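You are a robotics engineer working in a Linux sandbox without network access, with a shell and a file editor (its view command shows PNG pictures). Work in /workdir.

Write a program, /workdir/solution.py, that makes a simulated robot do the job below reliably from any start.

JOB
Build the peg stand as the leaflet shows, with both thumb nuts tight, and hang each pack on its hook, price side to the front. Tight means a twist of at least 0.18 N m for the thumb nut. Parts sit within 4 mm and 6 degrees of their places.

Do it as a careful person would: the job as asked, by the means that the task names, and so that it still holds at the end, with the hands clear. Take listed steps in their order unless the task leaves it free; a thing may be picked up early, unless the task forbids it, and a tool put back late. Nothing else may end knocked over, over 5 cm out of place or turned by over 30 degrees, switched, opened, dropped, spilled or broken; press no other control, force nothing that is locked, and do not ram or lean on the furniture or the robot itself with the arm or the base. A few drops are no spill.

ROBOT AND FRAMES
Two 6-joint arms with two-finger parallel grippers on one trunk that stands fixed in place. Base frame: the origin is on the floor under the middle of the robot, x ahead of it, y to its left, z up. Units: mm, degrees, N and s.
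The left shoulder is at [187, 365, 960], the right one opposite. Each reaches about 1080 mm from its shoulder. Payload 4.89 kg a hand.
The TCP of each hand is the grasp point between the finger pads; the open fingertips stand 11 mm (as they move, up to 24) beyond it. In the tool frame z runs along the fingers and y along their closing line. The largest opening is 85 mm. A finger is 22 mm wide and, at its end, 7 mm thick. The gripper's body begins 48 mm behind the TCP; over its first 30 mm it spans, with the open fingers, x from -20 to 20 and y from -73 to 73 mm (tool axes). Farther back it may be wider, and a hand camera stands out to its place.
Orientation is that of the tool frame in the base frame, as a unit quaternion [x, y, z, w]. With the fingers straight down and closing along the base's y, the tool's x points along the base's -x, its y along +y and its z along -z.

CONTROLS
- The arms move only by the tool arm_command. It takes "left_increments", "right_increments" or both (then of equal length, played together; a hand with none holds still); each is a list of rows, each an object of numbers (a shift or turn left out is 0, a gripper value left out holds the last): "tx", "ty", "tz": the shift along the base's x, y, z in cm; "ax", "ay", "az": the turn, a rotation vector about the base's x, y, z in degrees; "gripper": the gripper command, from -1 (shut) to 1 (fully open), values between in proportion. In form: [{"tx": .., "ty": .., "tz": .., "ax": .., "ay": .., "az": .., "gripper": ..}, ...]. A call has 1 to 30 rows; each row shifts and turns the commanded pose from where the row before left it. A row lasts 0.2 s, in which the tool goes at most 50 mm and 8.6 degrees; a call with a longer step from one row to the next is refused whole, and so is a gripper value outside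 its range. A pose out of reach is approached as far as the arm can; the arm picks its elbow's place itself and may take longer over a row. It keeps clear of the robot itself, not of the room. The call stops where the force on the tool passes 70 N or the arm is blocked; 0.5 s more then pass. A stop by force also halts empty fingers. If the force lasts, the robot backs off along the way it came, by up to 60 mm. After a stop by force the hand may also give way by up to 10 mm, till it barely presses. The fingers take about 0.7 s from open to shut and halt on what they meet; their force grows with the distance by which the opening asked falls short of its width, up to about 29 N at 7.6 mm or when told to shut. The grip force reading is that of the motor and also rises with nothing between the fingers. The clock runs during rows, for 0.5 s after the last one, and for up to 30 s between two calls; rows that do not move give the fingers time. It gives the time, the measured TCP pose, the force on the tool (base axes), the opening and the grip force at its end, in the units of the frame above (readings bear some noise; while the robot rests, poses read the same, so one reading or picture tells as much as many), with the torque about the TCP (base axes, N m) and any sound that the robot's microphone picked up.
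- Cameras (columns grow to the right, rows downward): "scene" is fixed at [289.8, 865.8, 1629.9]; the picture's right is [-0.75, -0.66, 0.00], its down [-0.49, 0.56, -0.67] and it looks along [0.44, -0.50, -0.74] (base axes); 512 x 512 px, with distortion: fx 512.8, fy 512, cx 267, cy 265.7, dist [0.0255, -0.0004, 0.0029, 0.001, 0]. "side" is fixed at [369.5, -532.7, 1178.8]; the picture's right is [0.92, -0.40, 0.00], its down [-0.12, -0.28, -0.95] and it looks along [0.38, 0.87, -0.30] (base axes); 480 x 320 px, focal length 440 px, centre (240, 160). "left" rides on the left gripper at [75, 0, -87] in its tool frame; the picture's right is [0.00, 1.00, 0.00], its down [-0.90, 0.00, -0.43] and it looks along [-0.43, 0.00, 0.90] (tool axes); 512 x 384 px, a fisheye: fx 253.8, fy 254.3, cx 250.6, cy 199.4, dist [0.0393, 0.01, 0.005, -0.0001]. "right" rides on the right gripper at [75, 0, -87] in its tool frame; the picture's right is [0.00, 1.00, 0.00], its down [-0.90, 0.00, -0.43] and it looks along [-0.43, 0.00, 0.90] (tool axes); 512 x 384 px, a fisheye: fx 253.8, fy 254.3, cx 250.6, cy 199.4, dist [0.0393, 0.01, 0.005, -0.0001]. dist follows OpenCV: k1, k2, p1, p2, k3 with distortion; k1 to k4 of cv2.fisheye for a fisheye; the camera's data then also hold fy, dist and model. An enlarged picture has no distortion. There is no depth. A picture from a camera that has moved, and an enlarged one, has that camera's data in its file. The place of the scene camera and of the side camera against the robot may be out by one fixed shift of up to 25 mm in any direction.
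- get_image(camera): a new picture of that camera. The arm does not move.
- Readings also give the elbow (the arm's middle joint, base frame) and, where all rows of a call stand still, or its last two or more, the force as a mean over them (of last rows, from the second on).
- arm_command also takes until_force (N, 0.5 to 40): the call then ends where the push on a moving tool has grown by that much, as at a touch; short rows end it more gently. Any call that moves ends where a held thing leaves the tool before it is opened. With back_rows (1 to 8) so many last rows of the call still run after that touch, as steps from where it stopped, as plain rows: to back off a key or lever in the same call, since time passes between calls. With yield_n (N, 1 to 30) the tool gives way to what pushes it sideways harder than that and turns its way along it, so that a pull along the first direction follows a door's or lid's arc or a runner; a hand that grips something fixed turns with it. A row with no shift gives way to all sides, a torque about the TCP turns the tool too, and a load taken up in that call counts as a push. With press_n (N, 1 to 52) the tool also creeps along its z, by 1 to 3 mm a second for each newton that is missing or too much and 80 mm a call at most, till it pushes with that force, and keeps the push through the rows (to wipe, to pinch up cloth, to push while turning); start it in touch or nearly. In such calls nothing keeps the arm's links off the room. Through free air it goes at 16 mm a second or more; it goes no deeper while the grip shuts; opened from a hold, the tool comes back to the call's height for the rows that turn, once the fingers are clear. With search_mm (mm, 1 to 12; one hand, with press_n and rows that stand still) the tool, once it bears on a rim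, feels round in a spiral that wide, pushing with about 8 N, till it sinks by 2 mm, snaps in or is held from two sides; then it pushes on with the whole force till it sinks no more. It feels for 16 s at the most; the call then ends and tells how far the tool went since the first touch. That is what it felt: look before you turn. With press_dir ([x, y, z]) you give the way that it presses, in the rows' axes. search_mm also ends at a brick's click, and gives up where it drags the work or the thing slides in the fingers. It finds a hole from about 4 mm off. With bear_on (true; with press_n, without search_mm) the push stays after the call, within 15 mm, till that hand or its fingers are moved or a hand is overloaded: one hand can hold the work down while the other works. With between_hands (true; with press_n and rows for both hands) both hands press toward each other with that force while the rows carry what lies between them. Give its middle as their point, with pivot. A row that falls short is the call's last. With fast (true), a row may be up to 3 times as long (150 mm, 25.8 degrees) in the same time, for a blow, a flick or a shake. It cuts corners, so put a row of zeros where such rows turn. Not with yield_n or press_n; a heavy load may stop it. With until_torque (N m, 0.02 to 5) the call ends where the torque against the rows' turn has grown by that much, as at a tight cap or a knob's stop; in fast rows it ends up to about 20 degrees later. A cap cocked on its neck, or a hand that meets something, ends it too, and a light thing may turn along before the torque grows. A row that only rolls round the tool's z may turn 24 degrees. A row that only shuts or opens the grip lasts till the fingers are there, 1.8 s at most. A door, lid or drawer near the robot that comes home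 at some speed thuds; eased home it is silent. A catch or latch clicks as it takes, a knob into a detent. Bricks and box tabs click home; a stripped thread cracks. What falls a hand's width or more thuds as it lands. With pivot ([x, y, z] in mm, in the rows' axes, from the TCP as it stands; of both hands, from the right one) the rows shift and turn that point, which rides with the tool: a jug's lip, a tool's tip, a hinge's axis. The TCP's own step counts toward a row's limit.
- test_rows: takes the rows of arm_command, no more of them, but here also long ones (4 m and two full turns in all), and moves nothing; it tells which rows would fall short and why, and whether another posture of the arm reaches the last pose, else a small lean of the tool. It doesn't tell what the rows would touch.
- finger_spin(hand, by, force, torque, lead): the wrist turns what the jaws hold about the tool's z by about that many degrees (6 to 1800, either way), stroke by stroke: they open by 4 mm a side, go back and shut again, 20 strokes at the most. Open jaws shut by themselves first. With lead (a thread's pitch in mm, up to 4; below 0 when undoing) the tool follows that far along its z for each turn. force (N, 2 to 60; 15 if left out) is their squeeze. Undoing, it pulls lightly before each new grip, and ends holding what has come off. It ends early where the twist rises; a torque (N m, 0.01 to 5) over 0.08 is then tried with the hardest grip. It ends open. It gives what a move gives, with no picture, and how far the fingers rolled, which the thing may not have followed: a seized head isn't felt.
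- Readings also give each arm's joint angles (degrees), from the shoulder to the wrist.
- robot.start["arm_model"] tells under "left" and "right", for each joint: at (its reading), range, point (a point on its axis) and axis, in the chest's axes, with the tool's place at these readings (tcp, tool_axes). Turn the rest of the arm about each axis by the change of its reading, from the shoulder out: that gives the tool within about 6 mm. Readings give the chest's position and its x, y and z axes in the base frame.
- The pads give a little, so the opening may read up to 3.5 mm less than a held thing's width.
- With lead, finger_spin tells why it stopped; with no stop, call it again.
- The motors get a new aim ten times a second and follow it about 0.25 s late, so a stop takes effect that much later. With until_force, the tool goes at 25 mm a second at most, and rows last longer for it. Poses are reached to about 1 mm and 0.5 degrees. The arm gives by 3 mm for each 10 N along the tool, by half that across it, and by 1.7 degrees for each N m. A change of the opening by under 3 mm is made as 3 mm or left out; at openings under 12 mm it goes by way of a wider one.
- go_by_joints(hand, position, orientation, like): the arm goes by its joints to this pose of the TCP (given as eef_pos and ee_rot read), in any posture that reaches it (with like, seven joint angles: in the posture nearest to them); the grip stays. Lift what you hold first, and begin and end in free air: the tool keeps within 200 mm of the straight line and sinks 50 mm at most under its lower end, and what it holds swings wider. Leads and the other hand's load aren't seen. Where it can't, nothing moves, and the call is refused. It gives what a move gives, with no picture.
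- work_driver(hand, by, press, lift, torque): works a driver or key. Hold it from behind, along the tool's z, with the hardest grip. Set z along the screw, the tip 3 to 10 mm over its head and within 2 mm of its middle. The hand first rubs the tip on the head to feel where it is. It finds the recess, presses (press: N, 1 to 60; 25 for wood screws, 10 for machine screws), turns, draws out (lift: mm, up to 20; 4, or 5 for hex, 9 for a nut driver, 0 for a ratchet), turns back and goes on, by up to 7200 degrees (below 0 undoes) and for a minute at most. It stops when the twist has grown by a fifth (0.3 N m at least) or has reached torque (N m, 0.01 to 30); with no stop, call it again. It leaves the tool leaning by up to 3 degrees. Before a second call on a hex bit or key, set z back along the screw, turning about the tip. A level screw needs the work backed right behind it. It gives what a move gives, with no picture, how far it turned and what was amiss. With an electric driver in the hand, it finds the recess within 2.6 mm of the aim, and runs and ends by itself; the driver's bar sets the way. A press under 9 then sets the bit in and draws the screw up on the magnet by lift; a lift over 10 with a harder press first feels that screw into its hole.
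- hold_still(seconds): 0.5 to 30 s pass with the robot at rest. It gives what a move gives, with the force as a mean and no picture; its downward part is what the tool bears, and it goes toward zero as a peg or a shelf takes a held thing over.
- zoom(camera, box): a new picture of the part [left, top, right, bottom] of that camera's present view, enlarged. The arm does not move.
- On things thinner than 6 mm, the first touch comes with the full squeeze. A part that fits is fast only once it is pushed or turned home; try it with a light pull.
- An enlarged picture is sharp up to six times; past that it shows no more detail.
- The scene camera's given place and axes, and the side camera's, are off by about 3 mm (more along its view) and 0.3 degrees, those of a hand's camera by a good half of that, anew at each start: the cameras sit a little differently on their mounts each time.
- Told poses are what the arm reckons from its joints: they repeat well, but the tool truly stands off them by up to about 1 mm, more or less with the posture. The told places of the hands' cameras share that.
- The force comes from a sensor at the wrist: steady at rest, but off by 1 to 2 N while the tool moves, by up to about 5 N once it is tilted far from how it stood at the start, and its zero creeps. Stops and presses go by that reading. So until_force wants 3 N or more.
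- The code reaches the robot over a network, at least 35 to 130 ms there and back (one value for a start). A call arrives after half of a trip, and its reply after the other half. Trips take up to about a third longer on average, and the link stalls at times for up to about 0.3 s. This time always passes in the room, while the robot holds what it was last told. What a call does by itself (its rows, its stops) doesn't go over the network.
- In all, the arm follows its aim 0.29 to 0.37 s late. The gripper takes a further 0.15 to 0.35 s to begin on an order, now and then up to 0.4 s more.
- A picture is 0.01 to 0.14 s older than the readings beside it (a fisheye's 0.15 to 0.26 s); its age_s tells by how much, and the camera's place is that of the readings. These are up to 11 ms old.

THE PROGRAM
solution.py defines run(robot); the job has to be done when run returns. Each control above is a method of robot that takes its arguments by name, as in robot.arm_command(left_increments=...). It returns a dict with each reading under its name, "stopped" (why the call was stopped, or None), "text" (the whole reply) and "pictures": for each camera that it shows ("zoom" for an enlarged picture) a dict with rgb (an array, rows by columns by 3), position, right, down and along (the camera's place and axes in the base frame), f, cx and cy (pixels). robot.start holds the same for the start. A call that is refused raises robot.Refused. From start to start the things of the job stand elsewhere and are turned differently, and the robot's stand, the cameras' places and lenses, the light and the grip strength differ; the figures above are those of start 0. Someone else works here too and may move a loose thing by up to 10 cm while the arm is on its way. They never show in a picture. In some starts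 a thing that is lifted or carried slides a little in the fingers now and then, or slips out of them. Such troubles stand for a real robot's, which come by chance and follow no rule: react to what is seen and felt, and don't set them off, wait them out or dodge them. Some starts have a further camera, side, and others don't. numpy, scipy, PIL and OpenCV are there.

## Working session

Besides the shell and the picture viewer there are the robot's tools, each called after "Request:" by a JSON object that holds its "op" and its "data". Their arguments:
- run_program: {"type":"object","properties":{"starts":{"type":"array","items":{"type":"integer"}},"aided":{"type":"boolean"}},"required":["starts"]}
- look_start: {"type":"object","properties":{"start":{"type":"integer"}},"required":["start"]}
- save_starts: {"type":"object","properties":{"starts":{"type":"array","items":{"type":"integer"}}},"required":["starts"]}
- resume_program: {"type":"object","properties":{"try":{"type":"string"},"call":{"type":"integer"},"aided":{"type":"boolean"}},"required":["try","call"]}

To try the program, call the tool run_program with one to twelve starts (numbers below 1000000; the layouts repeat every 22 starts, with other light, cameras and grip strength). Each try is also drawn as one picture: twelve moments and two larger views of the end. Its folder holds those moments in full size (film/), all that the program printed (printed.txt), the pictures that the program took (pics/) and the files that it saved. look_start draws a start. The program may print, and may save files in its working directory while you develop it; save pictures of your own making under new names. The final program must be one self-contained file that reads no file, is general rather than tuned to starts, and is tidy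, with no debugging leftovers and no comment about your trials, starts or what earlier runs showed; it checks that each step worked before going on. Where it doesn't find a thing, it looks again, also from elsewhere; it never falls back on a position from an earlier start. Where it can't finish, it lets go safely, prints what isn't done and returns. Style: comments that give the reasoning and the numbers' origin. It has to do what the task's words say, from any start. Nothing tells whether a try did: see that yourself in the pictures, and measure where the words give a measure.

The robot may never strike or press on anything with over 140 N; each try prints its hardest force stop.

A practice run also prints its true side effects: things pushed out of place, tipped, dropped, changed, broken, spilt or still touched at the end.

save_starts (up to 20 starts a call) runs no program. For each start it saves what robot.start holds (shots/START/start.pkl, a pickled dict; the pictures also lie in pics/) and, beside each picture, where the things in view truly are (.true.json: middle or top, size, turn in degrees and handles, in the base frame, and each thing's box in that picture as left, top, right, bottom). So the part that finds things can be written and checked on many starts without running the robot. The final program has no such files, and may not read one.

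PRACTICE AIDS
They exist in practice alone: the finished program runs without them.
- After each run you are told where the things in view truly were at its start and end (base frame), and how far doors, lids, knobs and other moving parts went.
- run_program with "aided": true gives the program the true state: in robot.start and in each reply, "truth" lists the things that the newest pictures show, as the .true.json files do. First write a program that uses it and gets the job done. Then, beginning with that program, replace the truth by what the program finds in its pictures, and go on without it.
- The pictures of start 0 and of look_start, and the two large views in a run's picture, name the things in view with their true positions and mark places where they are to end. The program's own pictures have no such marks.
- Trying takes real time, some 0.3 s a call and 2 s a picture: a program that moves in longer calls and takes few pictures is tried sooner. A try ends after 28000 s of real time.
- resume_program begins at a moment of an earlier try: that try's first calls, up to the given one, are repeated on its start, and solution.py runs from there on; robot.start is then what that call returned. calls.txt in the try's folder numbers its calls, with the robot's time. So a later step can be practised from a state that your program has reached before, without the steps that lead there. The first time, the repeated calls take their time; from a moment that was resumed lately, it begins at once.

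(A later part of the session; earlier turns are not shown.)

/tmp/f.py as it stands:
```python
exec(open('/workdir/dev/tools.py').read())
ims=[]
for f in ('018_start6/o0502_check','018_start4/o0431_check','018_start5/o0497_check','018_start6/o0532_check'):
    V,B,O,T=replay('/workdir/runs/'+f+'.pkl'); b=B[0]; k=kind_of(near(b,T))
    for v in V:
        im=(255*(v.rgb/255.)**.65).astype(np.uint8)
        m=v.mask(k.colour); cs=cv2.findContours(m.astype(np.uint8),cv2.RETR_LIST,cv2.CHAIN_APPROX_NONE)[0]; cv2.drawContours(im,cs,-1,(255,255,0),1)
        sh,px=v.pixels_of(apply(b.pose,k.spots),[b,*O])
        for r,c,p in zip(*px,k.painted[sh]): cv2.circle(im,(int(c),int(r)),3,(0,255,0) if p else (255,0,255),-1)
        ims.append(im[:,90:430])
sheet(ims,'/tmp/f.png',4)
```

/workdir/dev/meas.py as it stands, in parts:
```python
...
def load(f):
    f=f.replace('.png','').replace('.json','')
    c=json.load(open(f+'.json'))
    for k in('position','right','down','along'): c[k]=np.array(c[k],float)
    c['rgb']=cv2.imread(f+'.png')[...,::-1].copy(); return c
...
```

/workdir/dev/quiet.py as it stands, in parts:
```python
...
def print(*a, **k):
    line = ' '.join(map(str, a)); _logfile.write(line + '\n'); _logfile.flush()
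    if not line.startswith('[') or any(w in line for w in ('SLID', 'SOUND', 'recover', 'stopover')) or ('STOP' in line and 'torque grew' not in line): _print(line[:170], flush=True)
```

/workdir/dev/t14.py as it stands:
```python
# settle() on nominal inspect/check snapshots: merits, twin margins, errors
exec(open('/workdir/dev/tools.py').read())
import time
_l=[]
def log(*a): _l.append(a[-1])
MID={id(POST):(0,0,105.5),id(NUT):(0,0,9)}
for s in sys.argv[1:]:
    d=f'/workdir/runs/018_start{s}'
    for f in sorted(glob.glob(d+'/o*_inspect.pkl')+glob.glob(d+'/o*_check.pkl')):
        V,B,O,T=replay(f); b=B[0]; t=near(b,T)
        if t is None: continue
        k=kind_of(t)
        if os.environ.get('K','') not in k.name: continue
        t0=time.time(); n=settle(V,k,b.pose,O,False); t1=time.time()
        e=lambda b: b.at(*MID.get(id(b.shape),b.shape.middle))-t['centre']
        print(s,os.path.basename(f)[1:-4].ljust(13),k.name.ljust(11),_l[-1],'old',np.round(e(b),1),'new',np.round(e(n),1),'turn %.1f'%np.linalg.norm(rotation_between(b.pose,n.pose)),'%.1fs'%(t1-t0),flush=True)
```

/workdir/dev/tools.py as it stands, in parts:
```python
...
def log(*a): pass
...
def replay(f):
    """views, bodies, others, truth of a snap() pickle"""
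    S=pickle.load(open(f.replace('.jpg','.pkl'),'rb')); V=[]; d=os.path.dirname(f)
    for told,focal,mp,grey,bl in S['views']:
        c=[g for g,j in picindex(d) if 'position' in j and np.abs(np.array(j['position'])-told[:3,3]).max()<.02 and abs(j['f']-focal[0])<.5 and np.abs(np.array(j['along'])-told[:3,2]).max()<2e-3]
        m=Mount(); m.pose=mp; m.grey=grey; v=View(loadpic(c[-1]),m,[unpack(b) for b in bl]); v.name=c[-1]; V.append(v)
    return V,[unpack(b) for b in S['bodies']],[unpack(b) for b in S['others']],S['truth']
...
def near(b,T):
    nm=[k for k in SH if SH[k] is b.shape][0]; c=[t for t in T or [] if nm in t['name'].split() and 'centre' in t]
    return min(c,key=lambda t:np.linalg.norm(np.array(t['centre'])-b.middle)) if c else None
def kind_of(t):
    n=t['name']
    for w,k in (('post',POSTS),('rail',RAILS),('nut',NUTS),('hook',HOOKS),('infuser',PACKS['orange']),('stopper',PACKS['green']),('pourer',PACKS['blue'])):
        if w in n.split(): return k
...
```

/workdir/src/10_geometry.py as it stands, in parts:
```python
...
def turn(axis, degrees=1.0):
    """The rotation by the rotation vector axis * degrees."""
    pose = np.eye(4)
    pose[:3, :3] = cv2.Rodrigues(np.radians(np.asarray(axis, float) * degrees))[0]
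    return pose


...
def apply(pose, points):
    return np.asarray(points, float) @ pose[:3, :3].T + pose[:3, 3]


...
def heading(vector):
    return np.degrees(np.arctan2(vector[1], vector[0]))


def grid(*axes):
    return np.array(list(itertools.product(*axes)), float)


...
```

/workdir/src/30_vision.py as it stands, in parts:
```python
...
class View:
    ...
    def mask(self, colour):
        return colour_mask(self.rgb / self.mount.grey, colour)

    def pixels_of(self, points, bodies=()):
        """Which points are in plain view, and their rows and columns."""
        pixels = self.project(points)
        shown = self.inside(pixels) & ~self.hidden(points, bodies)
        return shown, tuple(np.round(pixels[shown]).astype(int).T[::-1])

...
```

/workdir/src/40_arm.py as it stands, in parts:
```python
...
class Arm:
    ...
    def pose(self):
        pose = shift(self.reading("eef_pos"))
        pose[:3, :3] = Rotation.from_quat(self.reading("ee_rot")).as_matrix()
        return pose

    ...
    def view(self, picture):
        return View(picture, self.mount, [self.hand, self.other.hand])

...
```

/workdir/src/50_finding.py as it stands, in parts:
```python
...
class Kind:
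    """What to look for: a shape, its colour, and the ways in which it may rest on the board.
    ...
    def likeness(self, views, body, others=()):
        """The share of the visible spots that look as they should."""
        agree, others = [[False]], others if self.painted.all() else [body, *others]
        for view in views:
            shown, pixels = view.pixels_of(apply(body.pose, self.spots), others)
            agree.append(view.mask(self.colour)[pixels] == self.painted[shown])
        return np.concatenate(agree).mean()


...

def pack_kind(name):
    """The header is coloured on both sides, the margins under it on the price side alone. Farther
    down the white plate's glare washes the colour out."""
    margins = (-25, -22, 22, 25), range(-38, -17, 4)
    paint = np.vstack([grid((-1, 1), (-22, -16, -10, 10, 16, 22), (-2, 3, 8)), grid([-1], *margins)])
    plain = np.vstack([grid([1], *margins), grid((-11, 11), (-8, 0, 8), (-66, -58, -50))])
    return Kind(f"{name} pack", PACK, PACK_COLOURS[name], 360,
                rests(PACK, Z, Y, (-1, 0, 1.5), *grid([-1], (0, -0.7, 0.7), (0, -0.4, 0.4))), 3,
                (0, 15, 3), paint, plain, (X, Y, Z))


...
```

```bash
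cd /workdir; sed -i "s#for f in (.*#for f in ('018_start6/o0461_inspect','018_start6/o0476_inspect','018_start1/o0446_inspect','018_start1/o0476_inspect'):#" /tmp/f.py; python3 /tmp/f.py
```

```text
(no output)
```

View /tmp/f.png

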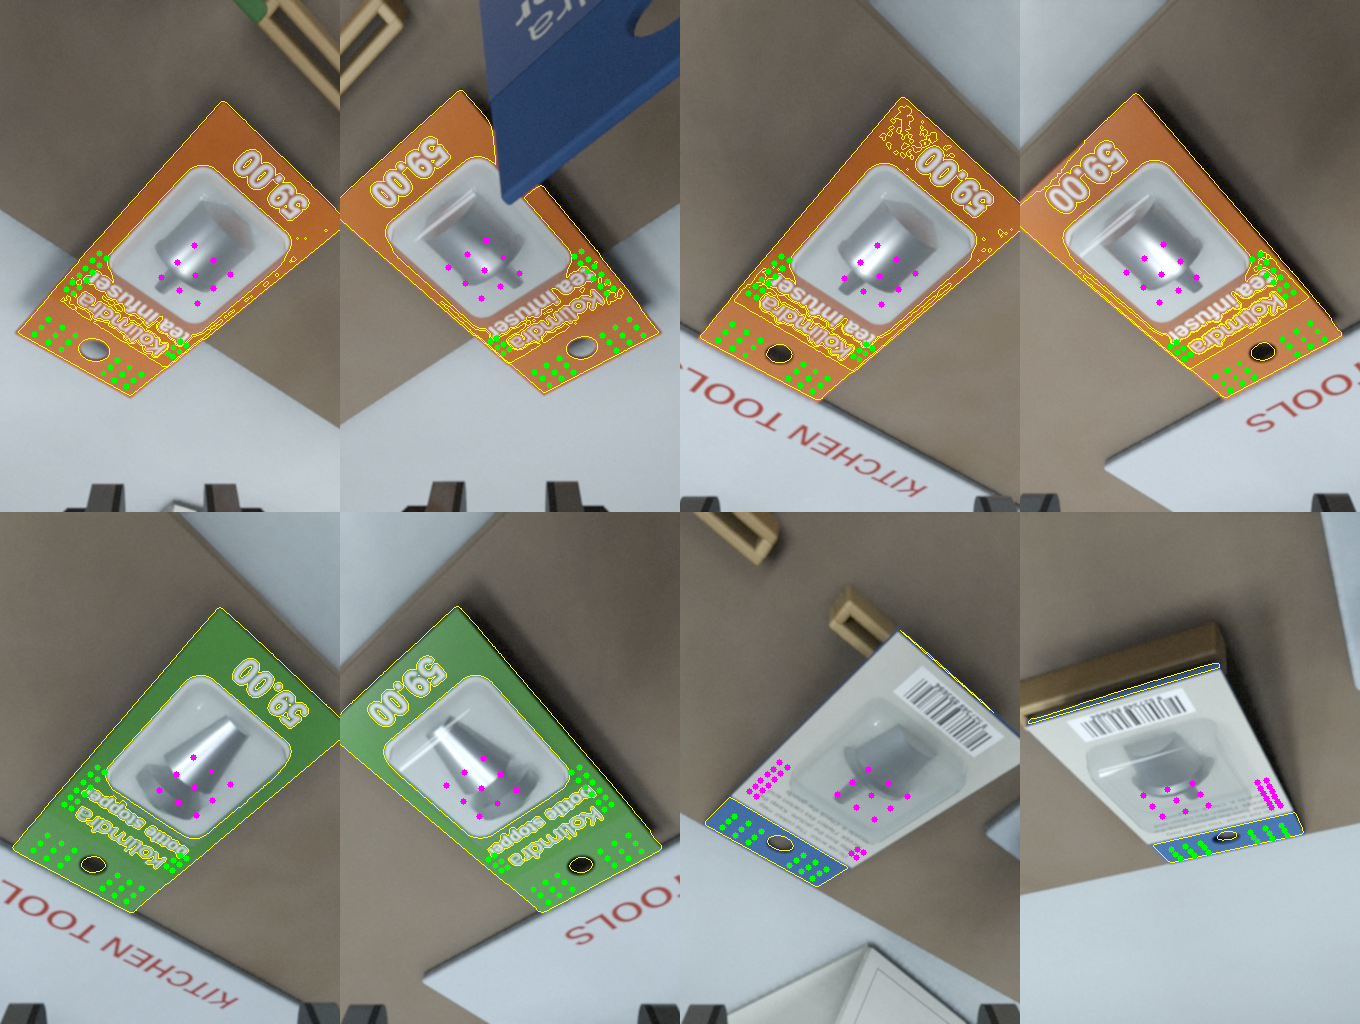

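```bash
cd /workdir; cat > /tmp/g.py <<'E'
exec(open('/workdir/dev/tools.py').read())
R=collections.defaultdict(list)
for f in sorted(glob.glob('/workdir/runs/018_start*/o*_inspect.pkl')+glob.glob('/workdir/runs/018_start*/o*_check.pkl')):
    S=pickle.load(open(f,'rb'))
    if S['bodies'][0][0]!='pack': continue
    V,B,O,T=replay(f); b=B[0]; k=kind_of(near(b,T))
    if '6/o0532' in f or '6/o0506' in f: b.pose=b.pose@turn(Z,180)
    for v in V:
        r,g,bl=np.log(cv2.GaussianBlur(v.rgb/v.mount.grey,(0,0),1.0)+6).transpose(2,0,1); tint=r-(g+bl)/2,(g-bl)*.866
        for face,x in (('front',-1),('back',1)):
            for nm,pts in (('band',grid([x],(-25,-22,22,25),range(-34,-17,4))),('low',grid([x],(-25,25),range(-94,-37,6)))):
                sh,px=v.pixels_of(apply(b.pose,pts),[b,*O]); R[k.name,face,nm]+=list(zip(heading(tint)[px],np.hypot(*tint)[px]))
for key in sorted(R):
    if R[key]: a=np.array(R[key]); print(key,len(a),'hue',np.percentile(a[:,0],(5,50,95)),'col',np.percentile(a[:,1],(5,20,50,80,95)))
E
python3 /tmp/g.py
```

```text
('blue pack', 'back', 'band') 144 hue [39.63 41.32 43.63] col [0.1  0.11 0.11 0.11 0.11]
('blue pack', 'back', 'low') 168 hue [39.4  41.29 44.6 ] col [0.1  0.11 0.11 0.11 0.12]
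('blue pack', 'front', 'band') 287 hue [-148.75 -144.81 -138.69] col [0.52 0.62 0.74 0.87 0.94]
('blue pack', 'front', 'low') 187 hue [-148.11 -144.06 -121.46] col [0.36 0.46 0.65 0.87 0.95]
('green pack', 'back', 'band') 33 hue [39.17 43.02 45.49] col [0.11 0.12 0.13 0.15 0.16]
('green pack', 'back', 'low') 22 hue [38.75 40.73 44.88] col [0.12 0.13 0.14 0.15 0.16]
('green pack', 'front', 'band') 355 hue [ 77.73  92.86 108.31] col [0.2  0.56 0.78 0.84 0.87]
('green pack', 'front', 'low') 235 hue [ 69.65  96.97 113.15] col [0.3  0.41 0.73 0.84 0.87]
('orange pack', 'front', 'band') 386 hue [22.07 29.92 36.32] col [0.38 1.29 1.57 1.71 1.77]
('orange pack', 'front', 'low') 246 hue [14.59 29.07 34.06] col [0.64 0.81 1.5  1.67 1.75]
```

```bash
cd /workdir; python3 - <<'E'
p='src/50_finding.py'; s=open(p).read()
old=s[s.index('def pack_kind(name):'):s.index('    return Kind(f"{name} pack"')]
new='''def pack_kind(name):
    """The header is coloured on both sides, the margins under it on the price side alone."""
    margins = np.vstack([grid([0], (-22, 22), range(-34, -17, 4)),
                         grid([0], (-25, 25), range(-94, -17, 7))])
    paint = np.vstack([grid((-1, 1), (-22, -16, -10, 10, 16, 22), (-2, 3, 8)), margins - X])
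    plain = np.vstack([margins + X, grid((-11, 11), (-8, 0, 8), (-66, -58, -50))])
'''
s=s.replace(old,new)
s=s.replace('''        """The share of the visible spots that look as they should."""
        agree, others = [[False]], others if self.painted.all() else [body, *others]
''','''        """The share of the visible spots that look as they should. Glare may halve a colour."""
        agree, others = [[False]], others if self.painted.all() else [body, *others]
        faded = tuple(np.multiply(self.colour, (1, 1.25, 0.5, 1)))
''').replace("agree.append(view.mask(self.colour)[pixels]","agree.append(view.mask(faded)[pixels]")
open(p,'w').write(s)
E
export OMP_NUM_THREADS=1 K=pack; python3 dev/t14.py 0 5 1 > /tmp/a.txt 2>&1 & python3 dev/t14.py 4 6 > /tmp/b.txt 2>&1; wait; cat /tmp/a.txt /tmp/b.txt | sort -k3,4 -s | cut -c1-54 | paste - -
```

```text
0 0465_check    blue pack   [0.59, 0.4, 0.17, 0.34] ol	5 0497_check    blue pack   [0.59, 0.41, 0.18, 0.35] o
4 0491_check    blue pack   [0.58, 0.4, 0.18, 0.33] ol	6 0562_check    blue pack   [0.61, 0.41, 0.18, 0.34] o
0 0435_check    green pack  [0.61, 0.42, 0.17, 0.37] o	5 0467_check    green pack  [0.62, 0.44, 0.19, 0.38] o
1 0472_check    green pack  [0.64, 0.44, 0.18, 0.38] o	4 0461_check    green pack  [0.62, 0.44, 0.19, 0.36] o
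6 0532_check    green pack  [0.41, 0.23, 0.33, 0.72] o	0 0405_check    orange pack [0.57, 0.32, 0.17, 0.41] o
5 0437_check    orange pack [0.61, 0.38, 0.17, 0.44] o	1 0427_check    orange pack [0.57, 0.33, 0.16, 0.43] o
4 0431_check    orange pack [0.63, 0.37, 0.19, 0.42] o	6 0502_check    orange pack [0.6, 0.37, 0.18, 0.47] ol
0 0439_inspect  blue pack   [0.61, 0.37, 0.14, 0.36] o	5 0471_inspect  blue pack   [0.59, 0.35, 0.12, 0.36] o
1 0476_inspect  blue pack   [0.76, 0.37, 0.11, 0.43] o	1 0484_inspect  blue pack   [0.75, 0.36, 0.11, 0.42] o
1 0492_inspect  blue pack   [0.74, 0.36, 0.11, 0.42] o	1 0500_inspect  blue pack   [0.76, 0.36, 0.11, 0.42] o
1 0508_inspect  blue pack   [0.76, 0.37, 0.11, 0.43] o	1 0516_inspect  blue pack   [0.75, 0.36, 0.11, 0.42] o
4 0465_inspect  blue pack   [0.59, 0.37, 0.11, 0.35] o	6 0536_inspect  blue pack   [0.57, 0.34, 0.11, 0.3] ol
0 0409_inspect  green pack  [0.62, 0.39, 0.14, 0.37] o	5 0441_inspect  green pack  [0.61, 0.4, 0.15, 0.36] ol
1 0431_inspect  green pack  [0.76, 0.6, 0.22, 0.39] ol	1 0446_inspect  green pack  [0.67, 0.5, 0.24, 0.38] ol
4 0435_inspect  green pack  [0.63, 0.41, 0.15, 0.37] o	6 0506_inspect  green pack  [0.38, 0.13, 0.37, 0.62] o
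0 0379_inspect  orange pack [0.63, 0.4, 0.17, 0.36] ol	5 0411_inspect  orange pack [0.54, 0.43, 0.14, 0.37] o
1 0401_inspect  orange pack [0.62, 0.38, 0.15, 0.35] o	4 0405_inspect  orange pack [0.67, 0.42, 0.17, 0.37] o
6 0461_inspect  orange pack [0.73, 0.56, 0.3, 0.44] ol	6 0476_inspect  orange pack [0.74, 0.58, 0.31, 0.47] o
```

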